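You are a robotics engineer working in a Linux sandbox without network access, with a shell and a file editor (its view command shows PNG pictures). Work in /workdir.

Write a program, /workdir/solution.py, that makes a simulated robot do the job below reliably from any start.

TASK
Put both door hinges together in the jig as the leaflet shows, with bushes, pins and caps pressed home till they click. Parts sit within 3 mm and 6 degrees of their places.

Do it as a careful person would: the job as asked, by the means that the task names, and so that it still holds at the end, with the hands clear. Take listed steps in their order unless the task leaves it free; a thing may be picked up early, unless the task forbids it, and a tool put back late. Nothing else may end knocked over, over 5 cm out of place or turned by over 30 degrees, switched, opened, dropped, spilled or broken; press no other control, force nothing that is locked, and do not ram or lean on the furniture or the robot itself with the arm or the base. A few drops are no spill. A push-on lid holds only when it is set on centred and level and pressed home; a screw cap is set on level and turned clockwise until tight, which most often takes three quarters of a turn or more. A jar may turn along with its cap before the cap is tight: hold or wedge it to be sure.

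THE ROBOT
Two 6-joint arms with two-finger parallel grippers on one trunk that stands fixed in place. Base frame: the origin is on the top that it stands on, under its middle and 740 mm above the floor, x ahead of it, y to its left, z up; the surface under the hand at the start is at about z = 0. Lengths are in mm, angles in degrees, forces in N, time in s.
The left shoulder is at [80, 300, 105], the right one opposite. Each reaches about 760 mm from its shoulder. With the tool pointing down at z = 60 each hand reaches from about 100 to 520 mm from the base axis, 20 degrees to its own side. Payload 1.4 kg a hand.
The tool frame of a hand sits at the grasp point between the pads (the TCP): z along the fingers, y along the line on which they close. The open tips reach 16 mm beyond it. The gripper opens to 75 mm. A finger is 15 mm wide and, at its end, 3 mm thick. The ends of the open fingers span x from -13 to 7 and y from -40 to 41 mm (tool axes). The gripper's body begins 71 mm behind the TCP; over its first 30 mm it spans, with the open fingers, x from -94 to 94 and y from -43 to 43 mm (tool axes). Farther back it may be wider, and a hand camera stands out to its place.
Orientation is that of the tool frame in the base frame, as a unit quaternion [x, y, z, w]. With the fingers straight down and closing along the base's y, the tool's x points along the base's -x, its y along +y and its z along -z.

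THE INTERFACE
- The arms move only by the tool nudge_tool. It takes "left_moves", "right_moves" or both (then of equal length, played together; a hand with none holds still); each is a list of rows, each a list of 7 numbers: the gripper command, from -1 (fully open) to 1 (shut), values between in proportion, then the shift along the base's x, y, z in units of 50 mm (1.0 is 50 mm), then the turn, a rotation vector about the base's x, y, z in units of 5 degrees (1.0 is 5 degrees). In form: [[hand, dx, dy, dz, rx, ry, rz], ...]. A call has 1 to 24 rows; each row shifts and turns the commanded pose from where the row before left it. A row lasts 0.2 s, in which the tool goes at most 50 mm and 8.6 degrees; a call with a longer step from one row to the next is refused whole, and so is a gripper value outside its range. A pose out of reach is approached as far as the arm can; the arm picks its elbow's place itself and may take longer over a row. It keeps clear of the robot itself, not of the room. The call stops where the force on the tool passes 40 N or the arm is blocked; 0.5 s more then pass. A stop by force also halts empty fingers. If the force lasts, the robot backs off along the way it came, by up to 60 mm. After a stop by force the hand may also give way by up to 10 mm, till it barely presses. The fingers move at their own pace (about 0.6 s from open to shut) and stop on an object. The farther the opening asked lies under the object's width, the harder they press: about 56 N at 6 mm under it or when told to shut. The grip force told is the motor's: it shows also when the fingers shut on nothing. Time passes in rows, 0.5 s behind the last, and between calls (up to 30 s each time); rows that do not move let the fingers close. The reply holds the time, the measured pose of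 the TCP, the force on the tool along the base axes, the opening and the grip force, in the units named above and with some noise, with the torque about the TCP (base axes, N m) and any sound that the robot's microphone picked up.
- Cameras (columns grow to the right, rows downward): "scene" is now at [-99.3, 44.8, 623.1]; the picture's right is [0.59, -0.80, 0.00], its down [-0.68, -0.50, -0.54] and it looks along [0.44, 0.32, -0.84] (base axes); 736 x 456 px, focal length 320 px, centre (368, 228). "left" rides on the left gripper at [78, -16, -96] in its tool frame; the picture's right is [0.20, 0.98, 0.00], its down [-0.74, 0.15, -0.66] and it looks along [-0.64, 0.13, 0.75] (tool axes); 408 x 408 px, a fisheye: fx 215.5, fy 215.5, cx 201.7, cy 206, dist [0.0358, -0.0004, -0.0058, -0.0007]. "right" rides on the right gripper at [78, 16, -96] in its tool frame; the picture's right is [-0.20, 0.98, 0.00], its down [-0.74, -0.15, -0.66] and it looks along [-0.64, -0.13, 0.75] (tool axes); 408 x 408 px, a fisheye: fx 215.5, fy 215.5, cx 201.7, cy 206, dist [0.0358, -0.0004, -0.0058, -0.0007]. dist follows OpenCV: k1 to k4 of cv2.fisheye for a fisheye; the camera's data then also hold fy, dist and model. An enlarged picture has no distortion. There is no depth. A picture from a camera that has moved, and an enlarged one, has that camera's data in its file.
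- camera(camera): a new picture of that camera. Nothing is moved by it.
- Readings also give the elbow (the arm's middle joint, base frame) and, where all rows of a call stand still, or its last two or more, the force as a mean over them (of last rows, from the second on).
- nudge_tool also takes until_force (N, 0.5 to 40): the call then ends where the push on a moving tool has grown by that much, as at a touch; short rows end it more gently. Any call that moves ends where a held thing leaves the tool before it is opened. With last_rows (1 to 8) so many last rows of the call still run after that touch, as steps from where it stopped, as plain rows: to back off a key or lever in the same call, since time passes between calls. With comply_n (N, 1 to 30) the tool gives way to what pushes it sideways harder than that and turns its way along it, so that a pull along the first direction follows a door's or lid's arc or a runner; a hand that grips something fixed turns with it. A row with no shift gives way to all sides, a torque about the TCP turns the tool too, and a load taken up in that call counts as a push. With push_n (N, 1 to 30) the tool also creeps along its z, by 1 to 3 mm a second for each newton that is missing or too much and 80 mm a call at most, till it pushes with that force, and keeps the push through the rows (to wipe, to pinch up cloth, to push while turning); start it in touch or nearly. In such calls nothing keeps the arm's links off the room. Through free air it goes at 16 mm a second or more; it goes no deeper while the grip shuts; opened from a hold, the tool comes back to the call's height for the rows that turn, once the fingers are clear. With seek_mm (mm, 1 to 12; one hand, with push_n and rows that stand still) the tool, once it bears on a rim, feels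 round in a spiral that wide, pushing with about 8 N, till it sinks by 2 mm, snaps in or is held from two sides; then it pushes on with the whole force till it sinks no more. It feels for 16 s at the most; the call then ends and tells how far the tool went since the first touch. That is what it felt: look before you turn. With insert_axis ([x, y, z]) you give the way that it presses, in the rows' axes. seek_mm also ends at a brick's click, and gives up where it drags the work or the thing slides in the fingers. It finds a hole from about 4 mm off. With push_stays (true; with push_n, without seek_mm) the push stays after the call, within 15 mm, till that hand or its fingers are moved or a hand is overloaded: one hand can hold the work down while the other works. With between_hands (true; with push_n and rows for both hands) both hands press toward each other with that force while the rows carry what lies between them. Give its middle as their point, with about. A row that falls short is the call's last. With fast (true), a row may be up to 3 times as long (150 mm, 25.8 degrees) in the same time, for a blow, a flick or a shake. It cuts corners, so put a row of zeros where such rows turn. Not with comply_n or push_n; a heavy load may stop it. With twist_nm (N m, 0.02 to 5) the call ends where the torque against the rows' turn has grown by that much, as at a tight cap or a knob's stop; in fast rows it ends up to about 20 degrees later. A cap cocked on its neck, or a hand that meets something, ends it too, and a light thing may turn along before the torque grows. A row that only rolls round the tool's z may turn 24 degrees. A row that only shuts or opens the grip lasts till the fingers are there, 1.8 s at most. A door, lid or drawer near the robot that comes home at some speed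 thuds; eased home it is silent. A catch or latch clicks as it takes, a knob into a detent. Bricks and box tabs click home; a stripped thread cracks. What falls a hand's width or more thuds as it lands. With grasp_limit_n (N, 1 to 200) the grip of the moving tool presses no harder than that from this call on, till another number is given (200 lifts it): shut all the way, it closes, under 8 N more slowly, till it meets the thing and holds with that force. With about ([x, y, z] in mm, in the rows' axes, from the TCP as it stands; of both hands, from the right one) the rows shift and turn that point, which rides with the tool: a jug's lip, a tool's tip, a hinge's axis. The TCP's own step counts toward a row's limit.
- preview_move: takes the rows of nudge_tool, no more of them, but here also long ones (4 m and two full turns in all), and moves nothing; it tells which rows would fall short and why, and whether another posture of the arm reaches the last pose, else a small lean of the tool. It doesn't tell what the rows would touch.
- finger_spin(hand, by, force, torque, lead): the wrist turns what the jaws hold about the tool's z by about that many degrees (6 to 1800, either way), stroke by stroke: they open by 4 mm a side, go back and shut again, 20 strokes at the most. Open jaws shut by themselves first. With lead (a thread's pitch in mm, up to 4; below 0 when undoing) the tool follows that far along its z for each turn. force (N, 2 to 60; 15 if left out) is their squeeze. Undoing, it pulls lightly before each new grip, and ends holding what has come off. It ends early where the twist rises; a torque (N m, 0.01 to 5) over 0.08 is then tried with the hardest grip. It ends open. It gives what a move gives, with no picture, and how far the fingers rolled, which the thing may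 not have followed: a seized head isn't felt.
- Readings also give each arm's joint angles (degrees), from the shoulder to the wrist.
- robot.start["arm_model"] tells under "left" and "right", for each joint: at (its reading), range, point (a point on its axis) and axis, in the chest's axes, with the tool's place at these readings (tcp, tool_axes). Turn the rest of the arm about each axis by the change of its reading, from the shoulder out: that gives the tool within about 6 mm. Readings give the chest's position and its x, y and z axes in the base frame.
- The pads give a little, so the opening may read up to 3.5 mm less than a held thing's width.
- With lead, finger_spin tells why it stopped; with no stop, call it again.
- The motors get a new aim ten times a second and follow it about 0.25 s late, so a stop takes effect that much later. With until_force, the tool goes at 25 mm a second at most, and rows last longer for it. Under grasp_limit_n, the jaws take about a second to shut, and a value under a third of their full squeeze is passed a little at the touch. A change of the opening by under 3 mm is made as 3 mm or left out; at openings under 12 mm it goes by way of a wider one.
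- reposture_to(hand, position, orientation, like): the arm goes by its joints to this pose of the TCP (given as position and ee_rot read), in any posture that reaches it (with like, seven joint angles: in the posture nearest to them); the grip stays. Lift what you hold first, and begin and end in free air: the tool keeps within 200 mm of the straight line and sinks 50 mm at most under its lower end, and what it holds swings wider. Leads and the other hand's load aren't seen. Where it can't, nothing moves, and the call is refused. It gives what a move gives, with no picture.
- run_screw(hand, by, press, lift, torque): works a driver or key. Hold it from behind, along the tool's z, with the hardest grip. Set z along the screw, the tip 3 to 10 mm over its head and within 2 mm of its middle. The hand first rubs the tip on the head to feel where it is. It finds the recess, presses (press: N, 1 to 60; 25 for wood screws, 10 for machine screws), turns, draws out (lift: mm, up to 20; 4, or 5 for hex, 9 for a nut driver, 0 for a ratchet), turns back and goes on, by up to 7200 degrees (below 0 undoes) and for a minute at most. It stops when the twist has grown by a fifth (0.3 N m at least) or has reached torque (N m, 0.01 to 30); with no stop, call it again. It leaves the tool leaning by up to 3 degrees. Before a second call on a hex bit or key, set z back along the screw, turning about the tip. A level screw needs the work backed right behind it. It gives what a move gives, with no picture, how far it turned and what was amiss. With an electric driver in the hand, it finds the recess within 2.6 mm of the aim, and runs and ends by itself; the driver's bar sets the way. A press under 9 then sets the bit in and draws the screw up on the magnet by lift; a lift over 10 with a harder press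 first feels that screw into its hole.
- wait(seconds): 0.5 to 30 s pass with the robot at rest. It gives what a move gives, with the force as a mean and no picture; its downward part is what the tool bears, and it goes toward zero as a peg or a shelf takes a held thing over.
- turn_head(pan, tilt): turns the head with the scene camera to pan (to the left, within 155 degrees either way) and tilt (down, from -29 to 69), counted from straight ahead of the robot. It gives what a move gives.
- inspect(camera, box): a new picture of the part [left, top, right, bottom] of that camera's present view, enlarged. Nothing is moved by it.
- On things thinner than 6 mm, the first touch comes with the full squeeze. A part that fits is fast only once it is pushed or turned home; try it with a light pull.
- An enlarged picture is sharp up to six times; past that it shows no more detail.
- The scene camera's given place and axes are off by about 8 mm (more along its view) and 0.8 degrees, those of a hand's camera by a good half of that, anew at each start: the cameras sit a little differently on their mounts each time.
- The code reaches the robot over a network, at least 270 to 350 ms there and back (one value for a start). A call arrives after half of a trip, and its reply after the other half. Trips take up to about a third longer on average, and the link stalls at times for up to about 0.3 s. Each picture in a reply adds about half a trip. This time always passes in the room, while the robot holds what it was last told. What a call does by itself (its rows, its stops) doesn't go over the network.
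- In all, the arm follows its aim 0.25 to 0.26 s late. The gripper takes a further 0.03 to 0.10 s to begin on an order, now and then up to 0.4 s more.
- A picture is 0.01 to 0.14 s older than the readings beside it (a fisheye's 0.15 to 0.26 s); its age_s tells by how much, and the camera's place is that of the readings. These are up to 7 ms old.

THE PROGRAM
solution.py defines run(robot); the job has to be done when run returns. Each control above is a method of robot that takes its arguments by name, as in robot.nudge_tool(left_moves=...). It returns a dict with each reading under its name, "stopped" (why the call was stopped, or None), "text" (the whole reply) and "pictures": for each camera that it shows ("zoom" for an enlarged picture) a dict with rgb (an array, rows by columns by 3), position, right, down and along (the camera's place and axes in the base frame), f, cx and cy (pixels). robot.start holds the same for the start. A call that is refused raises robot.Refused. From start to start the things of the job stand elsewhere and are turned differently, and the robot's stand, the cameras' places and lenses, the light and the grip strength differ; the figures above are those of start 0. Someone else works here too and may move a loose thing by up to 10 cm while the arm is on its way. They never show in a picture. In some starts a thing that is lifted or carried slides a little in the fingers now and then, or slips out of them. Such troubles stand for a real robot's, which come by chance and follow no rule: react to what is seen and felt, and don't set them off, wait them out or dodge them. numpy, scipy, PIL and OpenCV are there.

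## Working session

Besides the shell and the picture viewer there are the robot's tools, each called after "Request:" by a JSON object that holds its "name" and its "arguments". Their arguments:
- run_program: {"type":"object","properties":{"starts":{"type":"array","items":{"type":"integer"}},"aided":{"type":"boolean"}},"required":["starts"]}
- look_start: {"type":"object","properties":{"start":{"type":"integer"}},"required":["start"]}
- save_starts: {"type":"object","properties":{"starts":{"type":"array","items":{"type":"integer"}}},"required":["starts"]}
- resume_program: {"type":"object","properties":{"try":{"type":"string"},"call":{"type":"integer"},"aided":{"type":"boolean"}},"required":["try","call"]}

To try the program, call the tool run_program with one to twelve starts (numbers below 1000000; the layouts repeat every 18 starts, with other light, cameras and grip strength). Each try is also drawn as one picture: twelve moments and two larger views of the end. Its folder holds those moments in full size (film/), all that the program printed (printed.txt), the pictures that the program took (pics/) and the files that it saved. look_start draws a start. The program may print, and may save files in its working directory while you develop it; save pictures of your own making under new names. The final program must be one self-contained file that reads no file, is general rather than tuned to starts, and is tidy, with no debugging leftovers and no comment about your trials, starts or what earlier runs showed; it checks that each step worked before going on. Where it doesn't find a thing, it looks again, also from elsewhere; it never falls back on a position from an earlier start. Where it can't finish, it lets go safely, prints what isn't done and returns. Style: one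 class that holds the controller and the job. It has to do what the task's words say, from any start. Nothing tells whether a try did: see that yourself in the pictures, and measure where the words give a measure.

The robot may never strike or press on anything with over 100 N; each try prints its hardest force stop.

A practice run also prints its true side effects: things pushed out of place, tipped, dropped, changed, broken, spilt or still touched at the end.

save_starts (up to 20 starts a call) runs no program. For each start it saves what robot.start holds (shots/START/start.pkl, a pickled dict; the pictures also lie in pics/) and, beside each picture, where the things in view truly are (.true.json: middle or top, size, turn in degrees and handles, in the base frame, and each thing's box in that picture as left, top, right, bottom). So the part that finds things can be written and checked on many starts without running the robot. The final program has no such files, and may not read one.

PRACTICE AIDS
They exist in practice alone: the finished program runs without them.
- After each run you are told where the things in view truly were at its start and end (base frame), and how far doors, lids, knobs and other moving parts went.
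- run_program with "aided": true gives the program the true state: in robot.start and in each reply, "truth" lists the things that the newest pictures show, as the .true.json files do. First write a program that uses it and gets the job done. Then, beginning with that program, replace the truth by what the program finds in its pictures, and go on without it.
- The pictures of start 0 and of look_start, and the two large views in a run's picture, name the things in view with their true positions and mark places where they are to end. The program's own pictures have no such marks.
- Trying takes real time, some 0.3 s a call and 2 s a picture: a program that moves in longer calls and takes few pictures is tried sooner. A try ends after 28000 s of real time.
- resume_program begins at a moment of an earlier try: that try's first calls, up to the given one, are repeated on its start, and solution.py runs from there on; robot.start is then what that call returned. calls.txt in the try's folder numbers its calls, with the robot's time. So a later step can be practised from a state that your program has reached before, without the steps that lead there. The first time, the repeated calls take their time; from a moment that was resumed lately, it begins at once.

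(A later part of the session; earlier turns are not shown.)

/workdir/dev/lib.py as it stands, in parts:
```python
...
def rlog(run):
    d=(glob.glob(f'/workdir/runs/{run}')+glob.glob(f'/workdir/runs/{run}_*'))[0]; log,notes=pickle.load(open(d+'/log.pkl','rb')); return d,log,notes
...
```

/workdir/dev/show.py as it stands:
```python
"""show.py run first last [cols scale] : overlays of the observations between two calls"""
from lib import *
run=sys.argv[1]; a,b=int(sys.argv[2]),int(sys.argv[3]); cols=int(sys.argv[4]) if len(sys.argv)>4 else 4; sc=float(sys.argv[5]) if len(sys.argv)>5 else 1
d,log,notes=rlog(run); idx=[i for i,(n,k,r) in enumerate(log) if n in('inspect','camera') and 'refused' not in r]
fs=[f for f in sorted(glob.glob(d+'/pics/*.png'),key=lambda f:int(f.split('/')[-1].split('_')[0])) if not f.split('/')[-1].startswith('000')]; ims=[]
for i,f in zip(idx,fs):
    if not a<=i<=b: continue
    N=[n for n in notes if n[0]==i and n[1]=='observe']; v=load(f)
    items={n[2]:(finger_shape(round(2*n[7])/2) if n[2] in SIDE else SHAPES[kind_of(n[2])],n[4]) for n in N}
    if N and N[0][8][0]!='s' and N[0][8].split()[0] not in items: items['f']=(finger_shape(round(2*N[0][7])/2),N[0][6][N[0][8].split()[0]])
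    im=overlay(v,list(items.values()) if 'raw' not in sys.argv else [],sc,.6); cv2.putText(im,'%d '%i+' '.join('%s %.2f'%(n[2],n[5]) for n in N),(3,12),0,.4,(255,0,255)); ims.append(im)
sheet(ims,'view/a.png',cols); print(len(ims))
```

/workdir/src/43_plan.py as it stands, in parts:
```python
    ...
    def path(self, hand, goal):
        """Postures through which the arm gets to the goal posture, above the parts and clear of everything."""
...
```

Request:
{"name": "run_program", "arguments": {"starts": [21,31,29,24]}}

```text
start 21: the program ran to its end; ended at 308 s after 195 calls; force stops 0; side effects: dh body0 is still touched; picture: runs/029_start21/film.png
truly, at the start (base frame, mm): body leaf middle [130.0, 27.0, 22.0], turned -47.0 degrees; forked door leaf middle [-114.0, -151.0, 33.0], turned -73.0 degrees; stop roller middle [289.0, -498.0, 28.0], turned 145.0 degrees; body leaf middle [44.0, 134.0, 22.0], turned -87.0 degrees; forked door leaf middle [-181.0, -50.0, 33.0], turned -23.0 degrees; stop roller middle [335.0, -432.0, 28.0], turned 145.0 degrees; hinge bush middle [330.0, -527.0, 36.0], turned 145.0 degrees; hinge pin middle [372.0, -555.0, 32.0], turned 145.0 degrees; roller cap middle [248.0, -470.0, 29.0], turned 145.0 degrees; hinge bush middle [376.0, -461.0, 36.0], turned 145.0 degrees; hinge pin middle [417.0, -489.0, 32.0], turned 145.0 degrees; roller cap middle [294.0, -404.0, 29.0], turned 145.0 degrees; hinge parts board middle [333.0, -479.0, 15.0], turned -35.0 degrees; leaflet middle [341.0, 90.0, 133.0], turned -37.0 degrees
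truly, at the end (base frame, mm): body leaf middle [142.0, -126.0, 94.0], turned -44.0 degrees; forked door leaf middle [200.0, -239.0, 45.0], turned -45.0 degrees; stop roller middle [289.0, -498.0, 28.0], turned 145.0 degrees; body leaf middle [226.0, -213.0, 40.0], turned -45.0 degrees; forked door leaf middle [-181.0, -50.0, 33.0], turned -23.0 degrees; hinge bush middle [128.0, -140.0, 90.0], turned -136.0 degrees; roller cap middle [248.0, -470.0, 29.0], turned 145.0 degrees; hinge bush middle [213.0, -226.0, 36.0], turned 163.0 degrees; roller cap middle [294.0, -404.0, 29.0], turned 145.0 degrees; leaflet middle [341.0, 90.0, 133.0], turned -37.0 degrees; hinge parts board middle [333.0, -479.0, 15.0], turned -35.0 degrees
1593, in deliver
    place = self.relay(name, grips, {hand: 0 * count}, self.arms[hand].place).place
            ~~~~~~~~~~^^^^^^^^^^^^^^^^^^^^^^^^^^^^^^^^^^^^^^^^^^^^^^^^^^^^^^^
  File "solution.py", line 1390, in relay
    grips, costs_from = chosen(grips, usable), {hand: costs[usable] for hand, costs in costs_from.items()}
                        ~~~~~~^^^^^^^^^^^^^^^
  File "solution.py", line 495, in chosen
    return SimpleNamespace(**{key: column[which] for key, column in vars(grips).items()})
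                                   ~~~~~~^^^^^^^
TypeError: 'int' object is not subscriptable

!! Traceback (most recent call last):
real 187 s, cpu 51 s, 196 calls

start 31: the program ran to its end; ended at 1119 s after 337 calls; force stops 0; side effects: dh door1 on the floor; picture: runs/029_start31/film.png
truly, at the start (base frame, mm): body leaf middle [85.0, -476.0, 22.0], turned 111.0 degrees; forked door leaf middle [374.0, -377.0, 33.0], turned 61.0 degrees; stop roller middle [282.0, 28.0, 28.0], turned -88.0 degrees; body leaf middle [215.0, -462.0, 22.0], turned 94.0 degrees; forked door leaf middle [224.0, -563.0, 33.0], turned 76.0 degrees; stop roller middle [203.0, 25.0, 28.0], turned -88.0 degrees; hinge bush middle [281.0, 78.0, 36.0], turned -88.0 degrees; hinge pin middle [279.0, 128.0, 32.0], turned -88.0 degrees; roller cap middle [284.0, -22.0, 29.0], turned -88.0 degrees; hinge bush middle [201.0, 75.0, 36.0], turned -88.0 degrees; hinge pin middle [199.0, 125.0, 32.0], turned -88.0 degrees; roller cap middle [204.0, -25.0, 29.0], turned -88.0 degrees; hinge parts board middle [242.0, 52.0, 15.0], turned 92.0 degrees
truly, at the end (base frame, mm): stop roller middle [282.0, 28.0, 28.0], turned -88.0 degrees; body leaf middle [190.0, -190.0, 40.0], turned 90.0 degrees; stop roller middle [203.0, 25.0, 28.0], turned -88.0 degrees; hinge bush middle [210.0, -310.0, 36.0], turned 162.0 degrees; hinge pin middle [279.0, 128.0, 32.0], turned -88.0 degrees; roller cap middle [284.0, -22.0, 29.0], turned -88.0 degrees; hinge pin middle [199.0, 125.0, 32.0], turned -88.0 degrees; roller cap middle [204.0, -25.0, 29.0], turned -88.0 degrees; leaflet middle [-154.0, -294.0, 133.0], turned 89.0 degrees
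^^^^^^^^^^^^^^^^^^^^^^^^^^^^^^^^^^^^^^^^^^^^^
  File "solution.py", line 683, in slide
    line = outline(view, model, pose, others)
  File "solution.py", line 596, in outline
    i = i[~crossed(other.solids, P, inv(at)[:3, 3] - P, 0.8)]
           ~~~~~~~^^^^^^^^^^^^^^^^^^^^^^^^^^^^^^^^^^^^^^^^^^
  File "solution.py", line 312, in crossed
    t = -a / np.where(np.abs(b) < 1e-9, 1e-9, b)
                      ~~~~~~^^^
  File "solution.py", line 1898, in bark
    def bark(*a): raise KeyboardInterrupt('watchdog')
                  ^^^^^^^^^^^^^^^^^^^^^^^^^^^^^^^^^^^
KeyboardInterrupt: watchdog

!! Traceback (most recent call last):
real 1100 s, cpu 758 s, 338 calls

start 29: the program ran to its end; ended at 592 s after 408 calls; force stops 0; side effects: none; picture: runs/029_start29/film.png
truly, at the start (base frame, mm): body leaf middle [174.0, 105.0, 22.0], turned 66.0 degrees; forked door leaf middle [332.0, 110.0, 33.0], turned 92.0 degrees; stop roller middle [399.0, 577.0, 28.0], turned -84.0 degrees; body leaf middle [104.0, -35.0, 22.0], turned 56.0 degrees; forked door leaf middle [336.0, -27.0, 33.0], turned 109.0 degrees; stop roller middle [320.0, 569.0, 28.0], turned -84.0 degrees; hinge bush middle [394.0, 627.0, 36.0], turned -84.0 degrees; hinge pin middle [389.0, 677.0, 32.0], turned -84.0 degrees; roller cap middle [405.0, 527.0, 29.0], turned -84.0 degrees; hinge bush middle [315.0, 619.0, 36.0], turned -84.0 degrees; hinge pin middle [310.0, 668.0, 32.0], turned -84.0 degrees; roller cap middle [325.0, 519.0, 29.0], turned -84.0 degrees; hinge parts board middle [357.0, 598.0, 15.0], turned 96.0 degrees; work gloves middle [-149.0, 762.0, 13.0], turned 82.0 degrees; leaflet middle [-155.0, 385.0, 133.0], turned 91.0 degrees
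truly, at the end (base frame, mm): body leaf middle [190.0, 240.0, 40.0], turned 90.0 degrees; forked door leaf middle [228.0, 360.0, 45.0], turned 90.0 degrees; stop roller middle [238.0, 240.0, 62.0], turned -11.0 degrees; body leaf middle [190.0, 360.0, 40.0], turned 90.0 degrees; forked door leaf middle [228.0, 240.0, 45.0], turned 90.0 degrees; stop roller middle [238.0, 360.0, 62.0], turned -11.0 degrees; hinge bush middle [210.0, 240.0, 36.0], turned -102.0 degrees; hinge pin middle [210.0, 240.0, 40.0], turned -122.0 degrees; roller cap middle [238.0, 240.0, 76.0], turned 139.0 degrees; hinge bush middle [210.0, 360.0, 36.0], turned -41.0 degrees; hinge pin middle [210.0, 360.0, 40.0], turned -92.0 degrees; roller cap middle [238.0, 360.0, 75.0], turned -81.0 degrees; work gloves middle [-149.0, 762.0, 13.0], turned 82.0 degrees; leaflet middle [-155.0, 385.0, 133.0], turned 91.0 degrees; hinge parts board middle [357.0, 598.0, 15.0], turned 96.0 degrees; scrap tray middle [180.0, -730.0, 15.0], turned 87.0 degrees
!! undone {}
real 347 s, cpu 90 s, 409 calls

start 24: the program ran to its end; ended at 612 s after 413 calls; force stops 0; side effects: none; picture: runs/029_start24/film.png
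truly, at the start (base frame, mm): body leaf middle [185.0, 45.0, 22.0], turned -61.0 degrees; forked door leaf middle [78.0, -74.0, 33.0], turned -53.0 degrees; stop roller middle [335.0, -469.0, 28.0], turned 108.0 degrees; body leaf middle [35.0, 133.0, 22.0], turned -17.0 degrees; forked door leaf middle [-84.0, -122.0, 33.0], turned -75.0 degrees; stop roller middle [411.0, -445.0, 28.0], turned 108.0 degrees; hinge bush middle [350.0, -517.0, 36.0], turned 108.0 degrees; hinge pin middle [365.0, -564.0, 32.0], turned 108.0 degrees; roller cap middle [320.0, -421.0, 29.0], turned 108.0 degrees; hinge bush middle [426.0, -492.0, 36.0], turned 108.0 degrees; hinge pin middle [441.0, -540.0, 32.0], turned 108.0 degrees; roller cap middle [396.0, -397.0, 29.0], turned 108.0 degrees; hinge parts board middle [380.0, -481.0, 15.0], turned -72.0 degrees; leaflet middle [523.0, -7.0, 133.0], turned -39.0 degrees
truly, at the end (base frame, mm): body leaf middle [297.0, -212.0, 40.0], turned -45.0 degrees; forked door leaf middle [185.0, -154.0, 45.0], turned -45.0 degrees; stop roller middle [263.0, -246.0, 62.0], turned 156.0 degrees; body leaf middle [212.0, -127.0, 40.0], turned -45.0 degrees; forked door leaf middle [270.0, -239.0, 45.0], turned -45.0 degrees; stop roller middle [178.0, -161.0, 62.0], turned 170.0 degrees; hinge pin middle [198.0, -141.0, 40.0], turned -171.0 degrees; roller cap middle [263.0, -246.0, 75.0], turned 136.0 degrees; hinge pin middle [283.0, -226.0, 40.0], turned 157.0 degrees; roller cap middle [178.0, -161.0, 76.0], turned 145.0 degrees; hinge parts board middle [380.0, -481.0, 15.0], turned -72.0 degrees
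!! undone {}
real 337 s, cpu 73 s, 414 calls
```

```bash
cd /workdir && grep -v "see \|settle" runs/029_start31/log.txt | cut -c1-170 | sed -n 1,200p | awk 'NR>30' | head -90
```

```text
#107 gripped 20.4 [ 1.61  0.72  0.31  0.06 -0.13  0.11]
#110 deliver bush 0
#113 off seat [ 0.79 -1.89 47.31] 0.6869021315428865 in hand [-5.98 -1.42 35.81 -2.69 -7.55 75.81]
#116 off seat [-0.17 -0.92 29.4 ] 0.23810814610624975 in hand [-6.02 -1.46 35.97 -2.65 -7.55 76.16]
#118 off seat [-0.21 -0.15 29.51] 0.22802762248183583 in hand [-6.02 -1.47 36.03 -2.63 -7.51 76.4 ]
#119 feed 1.2 lag -3.2 [-0.52 -0.43 -3.16] [-0.4, 0.7, 1.5]
#120 feed 1.2 lag -2.3 [-0.52 -0.41 -2.27] [1.0, -0.5, 2.9]
#124 rests bush 0 True [ 0.16 -0.38  2.99] 2.119133073666522
#130 press 10 [1.08 1.22 1.8 ] [-0.3, -1.1, 5.9] None
#131 press 17 [1.21 0.99 1.17] [-0.1, 0.9, 13.0] None
#132 press 24 [0.74 1.1  0.1 ] [0.7, 0.6, 23.1] None
#133 press 28 [ 0.07  1.26 -2.12] [0.4, 0.7, 25.3] snap
#136 rests bush 0 True [1.46 1.82 0.03] 4.612635105049916
#136 pick bush 0 right 8.66679034127295 22 [  -0.   -0. -120.]
#143 gripped 25.5 [ 0.38  0.42  1.45  0.01  0.   -0.53]
#144 !! bush 0 the grip on the bush 0 failed
#145 DONE bush 0 228.8
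#145 pick bush 1 right 6.390565925646813 22 [ -0.65  -4.97 -14.99]
#152 gripped 20.4 [ 1.92  0.8   1.38 -0.01 -0.25 -0.06]
#155 deliver bush 1
#158 off seat [ 1.26 -2.46 49.05] 1.8198247855866123 in hand [ -2.27   1.53  34.5   -4.06   1.54 -13.25]
#163 off seat [-0.76 -1.2  29.15] 0.2307833850943901 in hand [ -1.82   1.61  34.06  -4.34   1.77 -13.47]
#165 off seat [ 0.38 -0.47 30.59] 0.3618291021793612 in hand [ -1.65   1.63  33.95  -4.45   2.02 -14.07]
#166 feed 1.2 lag -1.6 [-0.11 -0.52 -1.6 ] [0.9, 1.2, 0.8]
#167 feed 1.2 lag 0.3 [-0.57 -0.15  0.26] [0.4, -0.8, 4.3]
#171 rests bush 1 True [ 0.26 -0.48  0.83] 1.2729902627681435
#176 press 10 [-0.91  0.32  1.41] [-0.5, -0.9, 8.7] None
#177 press 17 [-1.69  0.21  0.07] [-2.3, 0.0, 16.4] None
#178 press 24 [-2.63 -0.16 -1.78] [0.4, -0.3, 19.1] None
#179 press 28 [-4.21 -1.33 -3.41] [0.0, -0.5, 25.1] None
#180 press 32 [-4.3  -0.92 -4.48] [-4.4, 0.3, 30.0] snap
#183 rests bush 1 True [0.24 0.11 0.18] 0.5618598248956789
#183 DONE bush 1 281.9
#183 pick fork 0 right 6.894855914944636 30.0 [ -3.93  -3.93 -89.94]
#192 gripped 29.6 [-0.11  0.3  -0.67  0.14  0.15  0.13]
#195 deliver fork 0
#197 !! fork 0 the fork 0 slipped out
#200 seek fork 0
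#206 seek fork 0
#212 seek fork 0
#218 seek fork 0
#225 seek fork 0
#232 seek fork 0
#239 seek fork 0
#246 seek fork 0
#253 seek fork 0
#260 seek fork 0
#266 seek fork 0
#272 seek fork 0
#278 seek fork 0
#285 seek fork 0
#292 seek fork 0
#299 seek fork 0
#306 seek fork 0
#313 seek fork 0
#319 seek fork 0
#322 seek fork 0
#329 seek fork 0
#334 seek fork 0
!! Traceback (most recent call last):
  File "solution.py", line 1904, in run
    try: main(r)
         ~~~~^^^
  File "solution.py", line 1869, in main
    try: d.work()
         ~~~~~~^^
  File "solution.py", line 1830, in work
    self.assemble()
    ~~~~~~~~~~~~~^^
  File "solution.py", line 1819, in assemble
    self.fit(name)
    ~~~~~~~~^^^^^^
  File "solution.py", line 1760, in fit
    if not self.find_again(name):
           ~~~~~~~~~~~~~~~^^^^^^
  File "solution.py", line 1111, in find_again
    if self.seek(view, name, node.misses[0], {}):
       ~~~~~~~~~^^^^^^^^^^^^^^^^^^^^^^^^^^^^^^^^
  File "solution.py", line 1029, in seek
    if self.recognise(close, name, model, poses, 0.3 * model.size, 0.56, 12.0 if uneven else 1.0):
       ~~~~~~~~~~~~~~^^^^^^^^^^^^^^^^^^^^^^^^^^^^^^^^^^^^^^^^^^^^^^^^^^^^^^^^^^^^^^^^^^^^^^^^^^^^
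  File "solution.py", line 988, in recognise
    fit = search(view, self.pose(view.camera), model, poses, reach, self.screens(view, name), lean)
  File "solution.py", line 733, in search
    score, moved = slide(small, model, inv(camera) @ pose, reach, others)
                   ~~~~~^^^^^^^^^^^^^^^^^^^^^^^^^^^^^^^^^^^^^^^^^^^^^^^^^
  File "solution.py", line 683, in slide
    line = outline(view, model, pose, others)
  File "solution.py", line 596, in outline
    i = i[~crossed(other.solids, P, inv(at)[:3, 3] - P, 0.8)]
```

View /workdir/runs/029_start31/film.png

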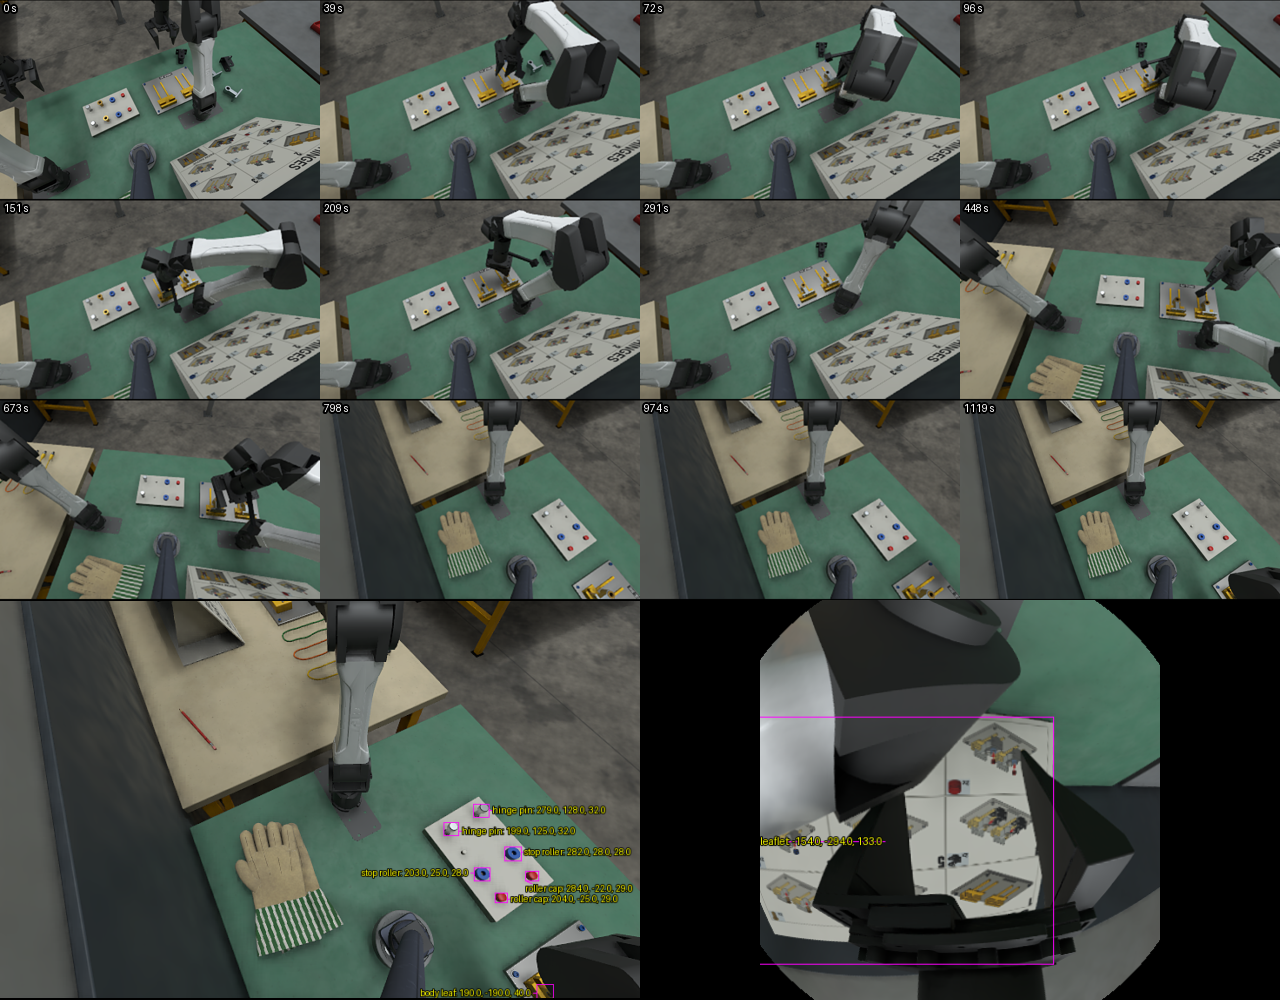

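```bash
cd /workdir/dev && python3 calls.py 029_start31 190 200 | cut -c1-260; grep -n "rests\|pick\|!!" ../runs/029_start31/log.txt | head -20 | cut -c1-150; cat calls.py; cat ../src/15_arm.py | sed -n 1,138p
```

```text
191 r 3 aim [ 224.6 -569.7   45.4] got [ 224.7 -572.    50.1] q [-55.  13.  16.  54.   2. -41.] dq [ 0.1  0.2  0.8 -0.6  0.2 -0.2] F [0.8, -0.8, 1.1] w 44.0   
192 r 1 aim [ 224.6 -569.7   45.4] got [ 224.5 -571.9   50.1] q [-55.  13.  16.  54.   2. -41.] dq [ 0.2  0.3  0.8 -0.6  0.2 -0.3] F [-0.7, -0.1, 1.6] w 29.6   
193 r 4 aim [ 224.8 -574.8   82.3] got [ 223.8 -572.8   70. ] q [-55.  13.  12.  59.   2. -41.] dq [ 0.  -1.6 -0.9  0.8 -0.1 -0.2] F [0.0, 0.5, -3.0] w 29.6   
194 r 6 aim [ 222.9 -574.   131.5] got [ 223.5 -572.3  124.2] q [-55.  12.   1.  71.   2. -41.] dq [-0.2 -1.  -0.4  0.1 -0.  -0.4] F [-0.5, 1.3, -3.6] w 29.6   
196 preview_move every row is in reach
197 r 13 aim [ 264.  -310.   110.7] got [ 269.  -314.   115.6] q [ -3. -12.  26.  67.  -1.  -3.] dq [ 1.1 -0.2  1.3 -0.1 -0.3  1. ] F [1.1, -1.3, 1.2] w 0.0 stopped in row 13 (right hand): the held thing left the tool; the commanded pose is now the measured on
198 r 1 aim [ 268.5 -314.6  115.9] got [ 269.1 -314.4  115.7] q [ -3. -12.  26.  67.  -1.  -3.] dq [-0.1 -0.4  0.3 -0.1  0.1 -0.2] F [-0.4, 0.0, 0.5] w 0.0   thud, thud, thud
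199 r 1 aim [ 268.5 -314.6  115.9] got [ 269.1 -314.7  115.5] q [ -3. -12.  26.  67.  -1.  -3.] dq [-0.1 -0.4  0.2 -0.1  0.2 -0.3] F [0.2, 0.1, -0.2] w 75.1   
13:#13 pick body 0 right 22.449791108972455 6.1 [-15.69   0.   179.32]
18:#28 pick body 0 right 22.002450085908173 6.1 [-15.69   0.   179.32]
60:#62 rests body 0 True [ 0.54  0.24 -0.1 ] 0.3517844995888502
62:#62 pick body 1 right 12.133727692371833 16.0 [-19.61 -19.61 -88.44]
65:#65 !! body 1 the body 1 isn't where it was
68:#69 pick body 1 right 12.845477916364619 16.0 [-19.61 -19.61 -88.44]
94:#97 rests body 1 True [ 0.14  0.06 -0.08] 0.21555083478920825
96:#97 pick bush 0 right 8.261564024775497 22 [-3.27  4.26 74.95]
125:#124 rests bush 0 True [ 0.16 -0.38  2.99] 2.119133073666522
136:#136 rests bush 0 True [1.46 1.82 0.03] 4.612635105049916
137:#136 pick bush 0 right 8.66679034127295 22 [  -0.   -0. -120.]
143:#144 !! bush 0 the grip on the bush 0 failed
145:#145 pick bush 1 right 6.390565925646813 22 [ -0.65  -4.97 -14.99]
176:#171 rests bush 1 True [ 0.26 -0.48  0.83] 1.2729902627681435
186:#183 rests bush 1 True [0.24 0.11 0.18] 0.5618598248956789
188:#183 pick fork 0 right 6.894855914944636 30.0 [ -3.93  -3.93 -89.94]
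196:#197 !! fork 0 the fork 0 slipped out
295:!! Traceback (most recent call last):
from lib import *
np.set_printoptions(precision=1,suppress=True,linewidth=200)
d,log,notes=rlog(sys.argv[1]); aim={h:tool_of(log[0][2],h) for h in SIDE}
for i,(n,k,r) in enumerate(log[:int(sys.argv[3])+1]):
    if n!='nudge_tool' or 'refused' in r:
        if i>=int(sys.argv[2]) and n!='inspect': print(i,n,(r.get('refused') or r['text'])[:200].replace('\n',' '))
        continue
    h='left' if 'left_moves' in k else 'right'
    for row in k[h+'_moves']: aim[h]=frame(aim[h][:3,3]+50*np.array(row[1:4]),rot(5*np.array(row[4:]))@aim[h][:3,:3])
    T=tool_of(r,h); short=[v for x,v in r.items() if 'reach' in x]
    if i>=int(sys.argv[2]): print(i,h[0],len(k[h+'_moves']),'aim',aim[h][:3,3],'got',T[:3,3],'q',backward(h,T).round(),'dq',backward(h,aim[h])-backward(h,T),'F',r[h+'_ft_force'],'w',r[h+'_gripper_width'],r['stopped'] or '',short and short[0][:70] or '',r.get('heard') or '')
    if short: aim[h]=T
    if r['stopped']: aim={h:tool_of(r,h) for h in SIDE}
# ------------------------------------------------------------------- the arm
SIDE = {"left": 1, "right": -1}
OTHER = {"left": "right", "right": "left"}
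DOWN4 = np.diag([-1.0, 1.0, -1.0, 1.0])
DOWN = np.diag([-1.0, 1.0, -1.0])
FLANGE = frame((166.3, 0, -44), [[0, 0, 1], [0, 1, 0], [-1, 0, 0]])
LINKS = [((0, 0, 0), 2), ((20, 0, 0), 1), ((0, 0, 264), 1), ((245, 0, 60), 1), ((74, 0, 0), 2), ((0, 0, 0), 0)]
MOUNT = {"left": screw(np.array([78.1, -16.2, -95.5, -34.34, -27.95, 74.72])),
         "right": screw(np.array([78.1, 16.1, -96.2, -29.50, -36.25, 96.81]))}
FRICTION = np.array([0.23, 0.48, 0.55, 0.38, 0.40, 0.36])  # degrees by which a moving joint trails its aim
PLAY = np.array([0.16, 0.04, 0.02, 0.05, 0.08, 0.03])  # degrees by which a link trails its motor
SLACK = np.array([0.10, 0.08, 0.10, 0.20, 0.25, 0.15])  # joint errors that change from posture to posture
STIFFNESS = np.array([80, 80, 80, 10, 10, 10])  # of the joints, in N m per radian
JOINT_WEIGHT = np.array([1, 1, 1, 0.7, 0.5, 0.3])  # how much a degree of each joint moves the arm
POLE = ((0, 0, 0), (-166, 0, 600), 19)  # a rod: its two ends and its radius
MAST = [POLE, ((0, 0, -20), (0, 0, 13), 60), ((41, 0, 0), (-174, 0, 600), 20)]


def foot(hand):
    return np.array([60.0, 300.0 * SIDE[hand], 105.0])


def chain(hand, joints):
    """The frames of the six links and of the tool, for one posture or for many."""
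    angles = np.radians(joints)
    T, frames = frame(foot(hand)), []
    for k, (offset, axis) in enumerate(LINKS):
        step = np.tile(frame(offset), angles.shape[:-1] + (1, 1))
        i, j = (axis + 1) % 3, (axis + 2) % 3
        step[..., i, i] = step[..., j, j] = np.cos(angles[..., k])
        step[..., j, i] = np.sin(angles[..., k])
        step[..., i, j] = -step[..., j, i]
        T = T @ step
        frames.append(T)
    return frames + [T @ FLANGE]


def forward(hand, joints):
    return chain(hand, joints)[-1]


def backward(hand, tool):
    """The joint angles for one tool pose or for many; beyond its reach the elbow comes out past its stop."""
    wrist = tool @ inv(FLANGE)
    x, y, z = np.moveaxis(wrist[..., :3, 3] - foot(hand), -1, 0)
    turn = np.arctan2(y, x)
    c, s = np.cos(turn)[..., None], np.sin(turn)[..., None]
    out, across = c * wrist[..., 0, :] + s * wrist[..., 1, :], c * wrist[..., 1, :] - s * wrist[..., 0, :]
    pitch = np.arctan2(-wrist[..., 2, 0], out[..., 0])
    r, z = np.hypot(x, y) - 20 - 74 * np.cos(pitch), z + 74 * np.sin(pitch)
    cosine = (264 ** 2 + r * r + z * z - 245 ** 2 - 60 ** 2) / (2 * 264 * np.hypot(r, z))
    upper = np.arctan2(r, z) - np.arccos(np.clip(cosine, -1, 1))
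    lower = np.arctan2(60, 245) - np.arctan2(z - 264 * np.cos(upper), r - 264 * np.sin(upper))
    return np.degrees(np.stack([turn, upper, np.where(cosine < 0.995, lower - upper, -3), pitch - lower,
                                np.arcsin(np.clip(across[..., 0], -1, 1)), np.arctan2(-across[..., 2], across[..., 1])], -1))


def joint_room(hand, joints):
    """How many degrees the joints have left before the nearest stop."""
    low = [-173 if hand == "left" else -148, -88, -88, -88, -88, -118]
    high = [148 if hand == "left" else 173, 118, 85, 88, 88, 118]
    return np.minimum(joints - low, high - joints).min(-1)


def joint_axes(frames):
    """What one degree of each joint does to the tool, as displacements in the base frame."""
    return np.array([carry(T)[:, 3 + axis] for T, (_, axis) in zip(frames, LINKS)]).T


def wrist_sag(hand, joints):
    """How far the hand's weight bends the wrist joints, in degrees."""
    frames = chain(hand, joints)
    weight = apply(frames[5], (45, 0, -10))
    return np.array([give * np.cross(weight - T[:3, 3], -Z) @ T[:3, axis]
                     for give, T, (_, axis) in zip((0, 0, 0, 0.008, 0.011, 0), frames, LINKS)])


def yielding(hand, joints, forces):
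    """By how many degrees the joints' aims must lead for the hand to exert the forces, each at its point of the tool frame."""
    frames = chain(hand, joints)
    torques = [sum(np.cross(apply(frames[-1], point) - T[:3, 3], force) @ T[:3, axis] for point, force in forces)
               for T, (_, axis) in zip(frames, LINKS)]
    return np.degrees(torques / STIFFNESS) / 1000


def pointing(yaw=0.0, pitch=0.0):
    """Tool axes: fingers down, turned by yaw, their tips swung away from the camera by pitch."""
    return rot(Z * yaw) @ rot(-Y * pitch) @ DOWN


def outward(hand, turn, reach, height, pitch):
    """A tool pose in the arm's own plane."""
    return frame(foot(hand) * [1, 1, 0] + rot(Z * turn) @ (reach, 0, height), pointing(turn, pitch))


def arm_balls(hand, opening):
    """Balls that cover an arm, as rows of link, x, y, z, radius."""
    w = opening / 2
    finger = [(0, 1, 12, 7), (6, 7, -29, 5), (-15, 4, -3, 6), (-37, 7, -18, 7), (-56, 9, -42, 10), (1, 13, -65, 15),
              (-40, 13, -68, 16), (-79, 15, -73, 21)]
    return np.array([(6, x, s * (y + w), z, r) for x, y, z, r in finger for s in (-1, 1)]
                    + [(6, x, s * 33, -86, 15) for x in (-7, -40, -70) for s in (-1, 1)]
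                    + [(6, -44, 0, -125, 32), (6, 86, -19.5 * SIDE[hand], -112, 15), (6, 40, -10 * SIDE[hand], -118, 6),
                       (4, 0, 0, 40, 38), (3, 0, 0, 0, 38), (3, 54, 0, 0, 34)]
                    + [(2, x, 0, 60, 30) for x in (50, 100, 150, 200)] + [(2, 0, 0, 0, 44), (2, 10, 0, 45, 40)]
                    + [(1, 0, 0, z, 34) for z in (0, 55, 110, 165, 215)] + [(0, 0, 0, z, 40) for z in (-90, -45)], float)


def place_balls(frames, balls):
    T = np.stack(frames, -3)[..., balls[:, 0].astype(int), :, :]
    return (T[..., :3, :3] @ balls[:, 1:4, None])[..., 0] + T[..., :3, 3]


def rod_distance(P, a, b):
    """The distances of points from the line between a and b."""
    d = np.subtract(b, a)
    t = np.clip(((P - a) * d).sum(-1) / (d * d).sum(-1), 0, 1)
    return norm(P - a - t[..., None] * d)


def foot_gap(P):
    """How far points lie outside the blocks that the arms stand on."""
    out = np.stack([np.abs(P[..., 0] - 60) - 36, np.abs(np.abs(P[..., 1]) - 300) - 100, P[..., 2] - 53], -1)
    return norm(out.clip(0)) + out.max(-1).clip(None, 0)


def own_room(hand, joints, opening):
    """How many mm the arm keeps from its own shoulder and upper arm, from both arms' feet and from the head's mast."""
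    frames, balls = chain(hand, joints), arm_balls(hand, opening)
    P, radius = place_balls(frames, balls), balls[:, 4]
    room = np.min([(rod_distance(P, a, b) - r - radius).min(-1) for a, b, r in MAST], axis=0)
    low = balls[:, 0] == 6
    room = np.minimum(room, (foot_gap(P[..., low, :]) - radius[low]).min(-1) - 5)
    for link, a, b, r in ((0, (0, 0, -105), (0, 0, -35), 39), (0, (25, -10, 5), (25, 10, 5), 41.5),
                          (1, (-17, 0, 0), (-17, 0, 264), 55.5)):
        a, b = (frames[link][..., None, :3, :] @ np.r_[end, 1] for end in (a, b))
        room = np.minimum(room, (rod_distance(P[..., low, :], a, b) - r - radius[low]).min(-1))
    return room
```

```bash
cd /workdir/dev && python3 show.py 029_start31 195 222 4 0.45 raw; python3 - <<'E'
from lib import *
d,log,notes=rlog('029_start31')
print(log[197][2]['text'][:900]); print(log[197][1]); print([ (i,r.get('clock'),r.get('heard')) for i,(n,k,r) in enumerate(log) if r.get('heard') and i>190])
E
```

```text
21
clock: 306.2
left_position: [257.5, 648.0, 149.1]
left_ee_rot: [-0.49, 0.843, 0.114, 0.189]
left_ft_force: [0.4, 0.2, 0.1]
left_moment: [0.01, 0.02, 0.01]
left_gripper_width: 75.1
left_grip_force: 0.0
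left_joint angles: [-60.3, 14.3, 0.0, 84.0, 56.2, 90.3, -0.1]
left_elbow: [102.1, 374.1, 361.1]
right_position: [269.0, -314.0, 115.6]
right_ee_rot: [-0.002, 0.997, -0.009, 0.071]
right_ft_force: [1.1, -1.3, 1.2]
right_moment: [-0.02, 0.03, 0.05]
right_gripper_width: 0.0
right_grip_force: 44.5
right_joint angles: [-2.7, -11.6, 0.0, 116.3, 67.2, 90.7, -2.9]
right_elbow: [26.9, -298.0, 363.9]
right joints allow a turn about the tool's z of: [130.0, -120.0]
chest position: [-0.0, 0.1, 105.1]
chest axes: [[1.0, 0.0, 0.0], [0.0, 1.0, 0.0], [0.0, 0.0, 1.0]]
head pan, tilt: [-25.9, 63.9]
stopped in row 13 (right hand): the held thing left the tool; the commanded pose is now the measured one
{'right_moves': [[1.0, 0.4925744057440306, 0.47750398278078365, 0.2680838637718472, -0.6146968172566617, -0.35869047370551094, 0.44292194854357714], [1.0, 0.41743747392942054, 0.48591943039871466, 0.3016528020415825, -0.48394828174839893, -0.5470605048806136, 0.4460435568035089], [1.0, 0.3495175644271569, 0.5274527543159092, 0.2915781809702463, -0.39507875637915413, -0.627331146370968, 0.4503982048018228], [1.0, 0.27743443987614, 0.5586556587659345, 0.28126580957778, -0.2955357787700894, -0.6945908509365623, 0.4576996383940492], [1.0, 0.20275682115695873, 0.5792132762002109, 0.2707964961616892, -0.1872745451971355, -0.7474705387988723, 0.46791647342641457], [1.0, 0.10238062225794806, 0.4414418146004448, 0.1961723758699111, -0.06535252383654207, -0.5859089093557335, 0.3595948021502907], [1.0, 0.02466452895904581, 0.14759673394971856, 0.06406804698287374, -0.007064334436222591, -0.19876123915730642, 0.1217945450269448], [1.0, -0.03823289867600352, 0.48516611734000664, -0.5503240133330621, 0.7752306522339053, 0.8320659077790126, 0.17473753172265288], [1.0, -0.15798111862371797, 0.4407017913138907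, -0.4286910506887381, 0.4795795882063931, 0.7340183380375761, 0.0764797809811345], [1.0, -0.21962143553472516, 0.41665913040584657, -0.40455654611800523, 0.38030426237527576, 0.7748568208275983, 0.056255277483938694], [1.0, -0.27655327263933144, 0.3862772436816965, -0.3789876946685223, 0.2822956889915176, 0.8050685960519672, 0.04187815415718289], [1.0, -0.24420809299632992, 0.2607447066945804, -0.25880805679346225, 0.12869463808508236, 0.600071647208854, 0.02173042891997731], [1.0, -0.10742107718125567, 0.07440270892587023, -0.06856191335427866, 0.0038723534440495678, 0.20756079432401142, 0.0028369682890565595]]}
[(198, 307.3, 'thud, thud, thud')]
```

View /workdir/view/a.png

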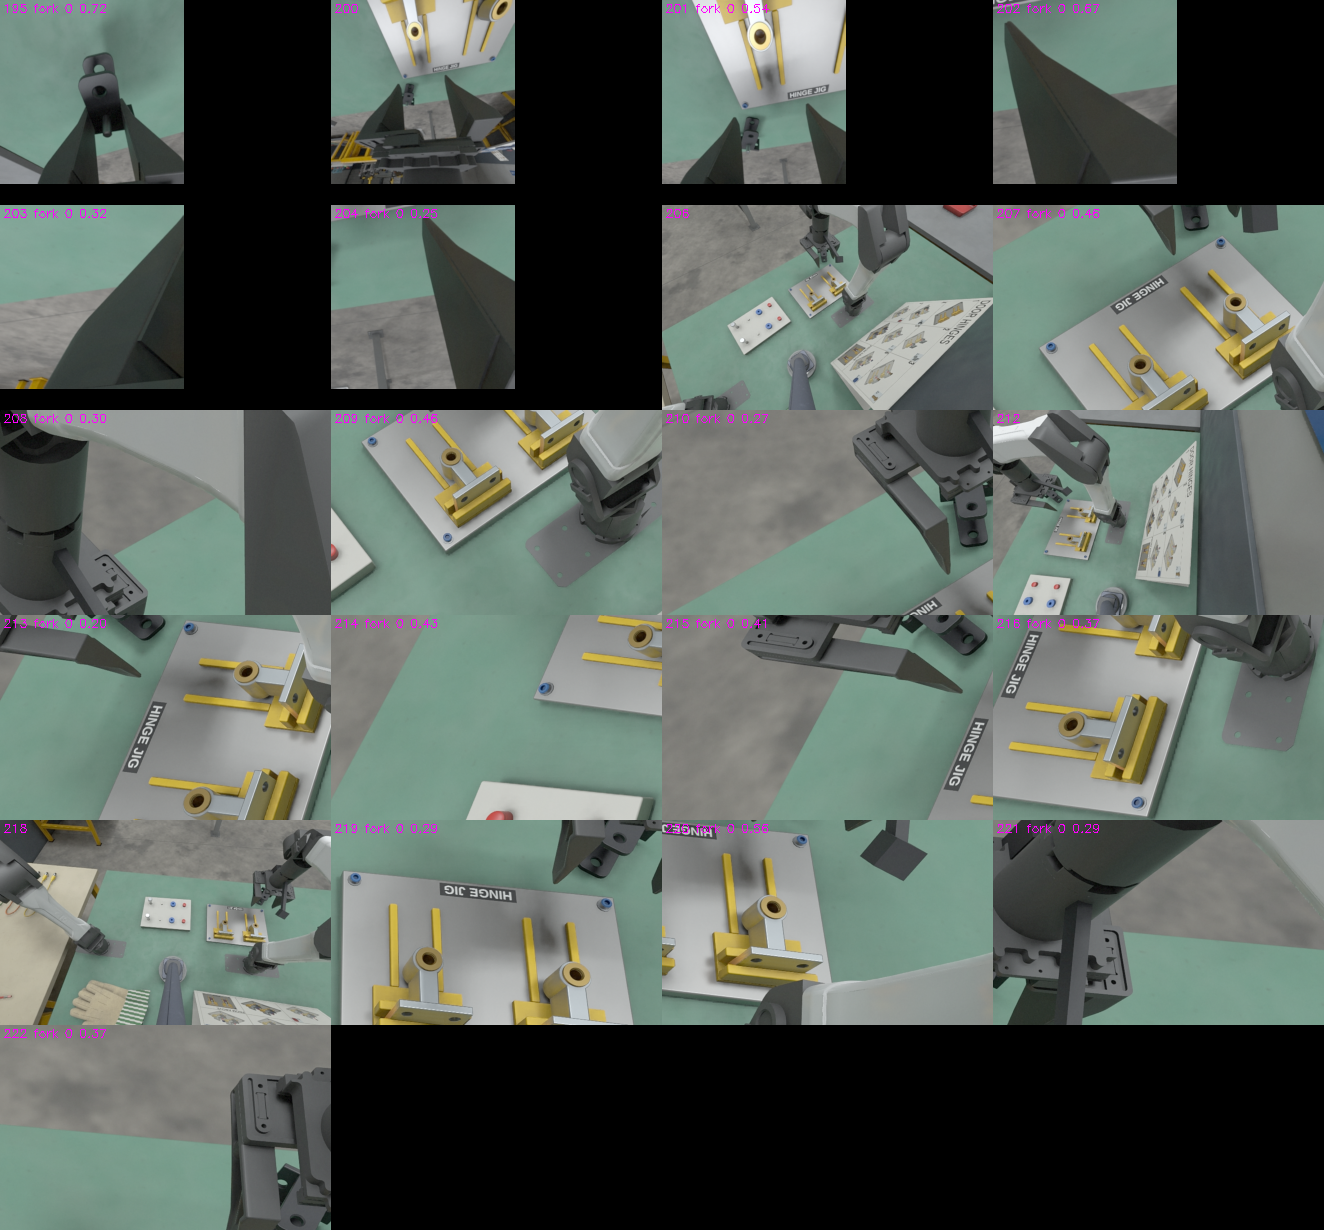

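```bash
cd /workdir/dev && grep -l "slipped\|left the tool" ../runs/*/log.txt ../runs/*/printed.txt 2>/dev/null | sort -u | head -30; python3 - <<'E'
from lib import *
import glob,os
np.set_printoptions(precision=0,suppress=True,linewidth=200)
for p in sorted(glob.glob('../runs/0*')):
    if not os.path.exists(p+'/log.pkl'): continue
    try: d,log,notes=rlog(os.path.basename(p))
    except Exception as e: continue
    for i,(n,k,r) in enumerate(log):
        if r.get('stopped') and 'left the tool' in r['text']:
            h='left' if 'left_moves' in k else 'right'
            prev=[x for x in log[:i] if h+'_position' in x[2]][-1][2]
            print(os.path.basename(p),i,'t',r['clock'],'rows',len(k[h+'_moves']),r['stopped'][:20],'from',np.array(prev[h+'_position']),'at',np.array(r[h+'_position']),'w',prev[h+'_gripper_width'],r[h+'_gripper_width'],'gf',prev[h+'_grip_force'],[x[2].get('heard') for x in log[i:i+3]])
E
```

```text
../runs/020_start0/log.txt
../runs/021_start0/log.txt
../runs/021_start1/log.txt
../runs/022_start5/log.txt
../runs/023_start6/log.txt
../runs/029_start31/log.txt
020_start0 165 t 242.3 rows 6 stopped in row 6 (le from [345. -20.  69.] at [343. -20. 122.] w 29.6 0.0 gf 56.0 [None, None, None]
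021_start0 168 t 244.9 rows 6 stopped in row 6 (le from [343. -21.  69.] at [344. -20. 127.] w 29.6 0.0 gf 55.7 [None, None, None]
021_start1 37 t 69.9 rows 6 stopped in row 5 (le from [284. 195.  47.] at [289. 194.  95.] w 15.7 0.0 gf 52.6 [None, None, None]
022_start5 39 t 56.3 rows 6 stopped in row 5 (le from [155.  75.  64.] at [156.  74. 106.] w 6.8 0.0 gf 50.9 [None, None, None]
023_start6 200 t 289.6 rows 24 stopped in row 7 (ri from [ -89. -114.  119.] at [ -56. -115.  137.] w 29.6 0.0 gf 56.4 [None, None, None]
029_start31 197 t 306.2 rows 13 stopped in row 13 (r from [ 224. -572.  124.] at [ 269. -314.  116.] w 29.6 0.0 gf 58.0 [None, 'thud, thud, thud', None]
```

```bash
cd /workdir && cp solution.py /tmp/sol_keep.py && cat > solution.py <<'E'
ROWS=[[1.0, 0.4925744057440306, 0.47750398278078365, 0.2680838637718472, -0.6146968172566617, -0.35869047370551094, 0.44292194854357714], [1.0, 0.41743747392942054, 0.48591943039871466, 0.3016528020415825, -0.48394828174839893, -0.5470605048806136, 0.4460435568035089], [1.0, 0.3495175644271569, 0.5274527543159092, 0.2915781809702463, -0.39507875637915413, -0.627331146370968, 0.4503982048018228], [1.0, 0.27743443987614, 0.5586556587659345, 0.28126580957778, -0.2955357787700894, -0.6945908509365623, 0.4576996383940492], [1.0, 0.20275682115695873, 0.5792132762002109, 0.2707964961616892, -0.1872745451971355, -0.7474705387988723, 0.46791647342641457], [1.0, 0.10238062225794806, 0.4414418146004448, 0.1961723758699111, -0.06535252383654207, -0.5859089093557335, 0.3595948021502907], [1.0, 0.02466452895904581, 0.14759673394971856, 0.06406804698287374, -0.007064334436222591, -0.19876123915730642, 0.1217945450269448], [1.0, -0.03823289867600352, 0.48516611734000664, -0.5503240133330621, 0.7752306522339053, 0.8320659077790126, 0.17473753172265288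], [1.0, -0.15798111862371797, 0.4407017913138907, -0.4286910506887381, 0.4795795882063931, 0.7340183380375761, 0.0764797809811345], [1.0, -0.21962143553472516, 0.41665913040584657, -0.40455654611800523, 0.38030426237527576, 0.7748568208275983, 0.056255277483938694], [1.0, -0.27655327263933144, 0.3862772436816965, -0.3789876946685223, 0.2822956889915176, 0.8050685960519672, 0.04187815415718289], [1.0, -0.24420809299632992, 0.2607447066945804, -0.25880805679346225, 0.12869463808508236, 0.600071647208854, 0.02173042891997731], [1.0, -0.10742107718125567, 0.07440270892587023, -0.06856191335427866, 0.0038723534440495678, 0.20756079432401142, 0.0028369682890565595]]
def run(robot):
    for a,b in ((0,7),(7,9),(9,11),(11,13)):
        r=robot.nudge_tool(right_moves=ROWS[a:b]); print(a,b,r['clock'],r['right_position'],r['right_gripper_width'],r['right_ft_force'],r['stopped'],r.get('heard'))
        robot.camera(camera='right')
        if r['stopped']: break
    r=robot.wait(seconds=2); print(r.get('heard')); robot.camera(camera='scene')
E
```

```text
(no output)
```

Request:
{"name": "resume_program", "arguments": {"try": "029_start31", "call": 196}}

```text
start 31: the program ran to its end; ended at 315 s after 10 calls; force stops 0; side effects: dh door1 is still touched; picture: runs/030_start31/film.png
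truly, at the start (base frame, mm): body leaf middle [85.0, -476.0, 22.0], turned 111.0 degrees; forked door leaf middle [374.0, -377.0, 33.0], turned 61.0 degrees; stop roller middle [282.0, 28.0, 28.0], turned -88.0 degrees; body leaf middle [215.0, -462.0, 22.0], turned 94.0 degrees; forked door leaf middle [224.0, -563.0, 33.0], turned 76.0 degrees; stop roller middle [203.0, 25.0, 28.0], turned -88.0 degrees; hinge bush middle [281.0, 78.0, 36.0], turned -88.0 degrees; hinge pin middle [279.0, 128.0, 32.0], turned -88.0 degrees; roller cap middle [284.0, -22.0, 29.0], turned -88.0 degrees; hinge bush middle [201.0, 75.0, 36.0], turned -88.0 degrees; hinge pin middle [199.0, 125.0, 32.0], turned -88.0 degrees; roller cap middle [204.0, -25.0, 29.0], turned -88.0 degrees; hinge parts board middle [242.0, 52.0, 15.0], turned 92.0 degrees
truly, at the end (base frame, mm): body leaf middle [190.0, -310.0, 40.0], turned 89.0 degrees; forked door leaf middle [374.0, -377.0, 33.0], turned 61.0 degrees; stop roller middle [282.0, 28.0, 28.0], turned -88.0 degrees; body leaf middle [190.0, -190.0, 40.0], turned 90.0 degrees; forked door leaf middle [258.0, -309.0, 92.0], turned 91.0 degrees; stop roller middle [203.0, 25.0, 28.0], turned -88.0 degrees; hinge bush middle [210.0, -310.0, 36.0], turned 162.0 degrees; hinge pin middle [279.0, 128.0, 32.0], turned -88.0 degrees; roller cap middle [284.0, -22.0, 29.0], turned -88.0 degrees; hinge bush middle [210.0, -190.0, 36.0], turned -18.0 degrees; hinge pin middle [199.0, 125.0, 32.0], turned -88.0 degrees; roller cap middle [204.0, -25.0, 29.0], turned -88.0 degrees; hinge parts board middle [242.0, 52.0, 15.0], turned 92.0 degrees; leaflet middle [-154.0, -294.0, 133.0], turned 89.0 degrees
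0 7 305.2 [314.3, -412.3, 209.1] 29.6 [0.6, -1.4, -0.4] None None
7 9 307.0 [304.8, -368.7, 168.2] 29.6 [1.7, -0.2, 0.0] None None
9 11 308.9 [281.1, -327.3, 128.9] 29.6 [-1.5, -1.3, -2.2] None None
11 13 310.7 [265.6, -310.4, 111.2] 29.6 [0.8, -0.7, -1.0] None None
None
```

```bash
cd /workdir && cp /tmp/sol_keep.py solution.py; sed -n 120,146p runs/029_start31/log.txt | cut -c1-150; cd dev; python3 show.py 029_start31 124 142 4 0.8
```

```text
#119 feed 1.2 lag -3.2 [-0.52 -0.43 -3.16] [-0.4, 0.7, 1.5]
#120 feed 1.2 lag -2.3 [-0.52 -0.41 -2.27] [1.0, -0.5, 2.9]
   #124 see jig       found 0.71 n 132 surprise  5.4 [-0.1   1.41 -0.56  0.37 -0.09 -0.25]
   #124 see body 0    found 0.72 n 102 surprise  2.0 [ 0.    0.01 -0.18  0.19 -0.04  0.01]
   #124 see bush 0    found 0.53 n  78 surprise  2.3 [ 0.38 -0.58  1.07 -1.85 -1.15  0.  ]
#124 rests bush 0 True [ 0.16 -0.38  2.99] 2.119133073666522
#127 settle [-1.62 -0.5   0.06]
#128 settle [0.6  0.13 1.01]
#130 press 10 [1.08 1.22 1.8 ] [-0.3, -1.1, 5.9] None
#131 press 17 [1.21 0.99 1.17] [-0.1, 0.9, 13.0] None
#132 press 24 [0.74 1.1  0.1 ] [0.7, 0.6, 23.1] None
#133 press 28 [ 0.07  1.26 -2.12] [0.4, 0.7, 25.3] snap
   #136 see jig       found 0.71 n 157 surprise  4.4 [ 1.2   0.61 -0.66  0.27 -0.32 -0.03]
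   #136 see body 0    found 0.68 n  94 surprise 10.8 [ 0.31 -0.44 -1.29  0.36  0.02  0.09]
   #136 see bush 0    found 0.56 n  59 surprise  1.4 [ 0.07  0.37 -0.51  0.4  -0.01 -0.  ]
   #136 see bush 0    found 0.68 n  63 surprise  1.3 [ 1.09  2.33  0.45  3.77 -2.84 -0.  ]
#136 rests bush 0 True [1.46 1.82 0.03] 4.612635105049916
#136 pick bush 0 right 8.66679034127295 22 [  -0.   -0. -120.]
   #139 see bush 0    found 0.63 n  77 surprise  1.1 [-1.26  0.54  0.02  0.29  0.75 -0.01]
   #141 see right     found 0.78 n  90 surprise  8.6 [ 0.71  0.07 -0.35  0.23 -0.03  0.15]
   #141 see bush 0    found 0.57 n  78 surprise  3.7 [ 0.28  0.34  2.23 -0.41  0.95 -0.09]
#142 settle [-0.25  0.52 -0.72]
#143 gripped 25.5 [ 0.38  0.42  1.45  0.01  0.   -0.53]
#144 !! bush 0 the grip on the bush 0 failed
#145 DONE bush 0 228.8
#145 pick bush 1 right 6.390565925646813 22 [ -0.65  -4.97 -14.99]
   #148 see bush 1    found 0.76 n 109 surprise  8.4 [ 0.3   0.07  1.58  0.97 -1.61  0.05]
4
```

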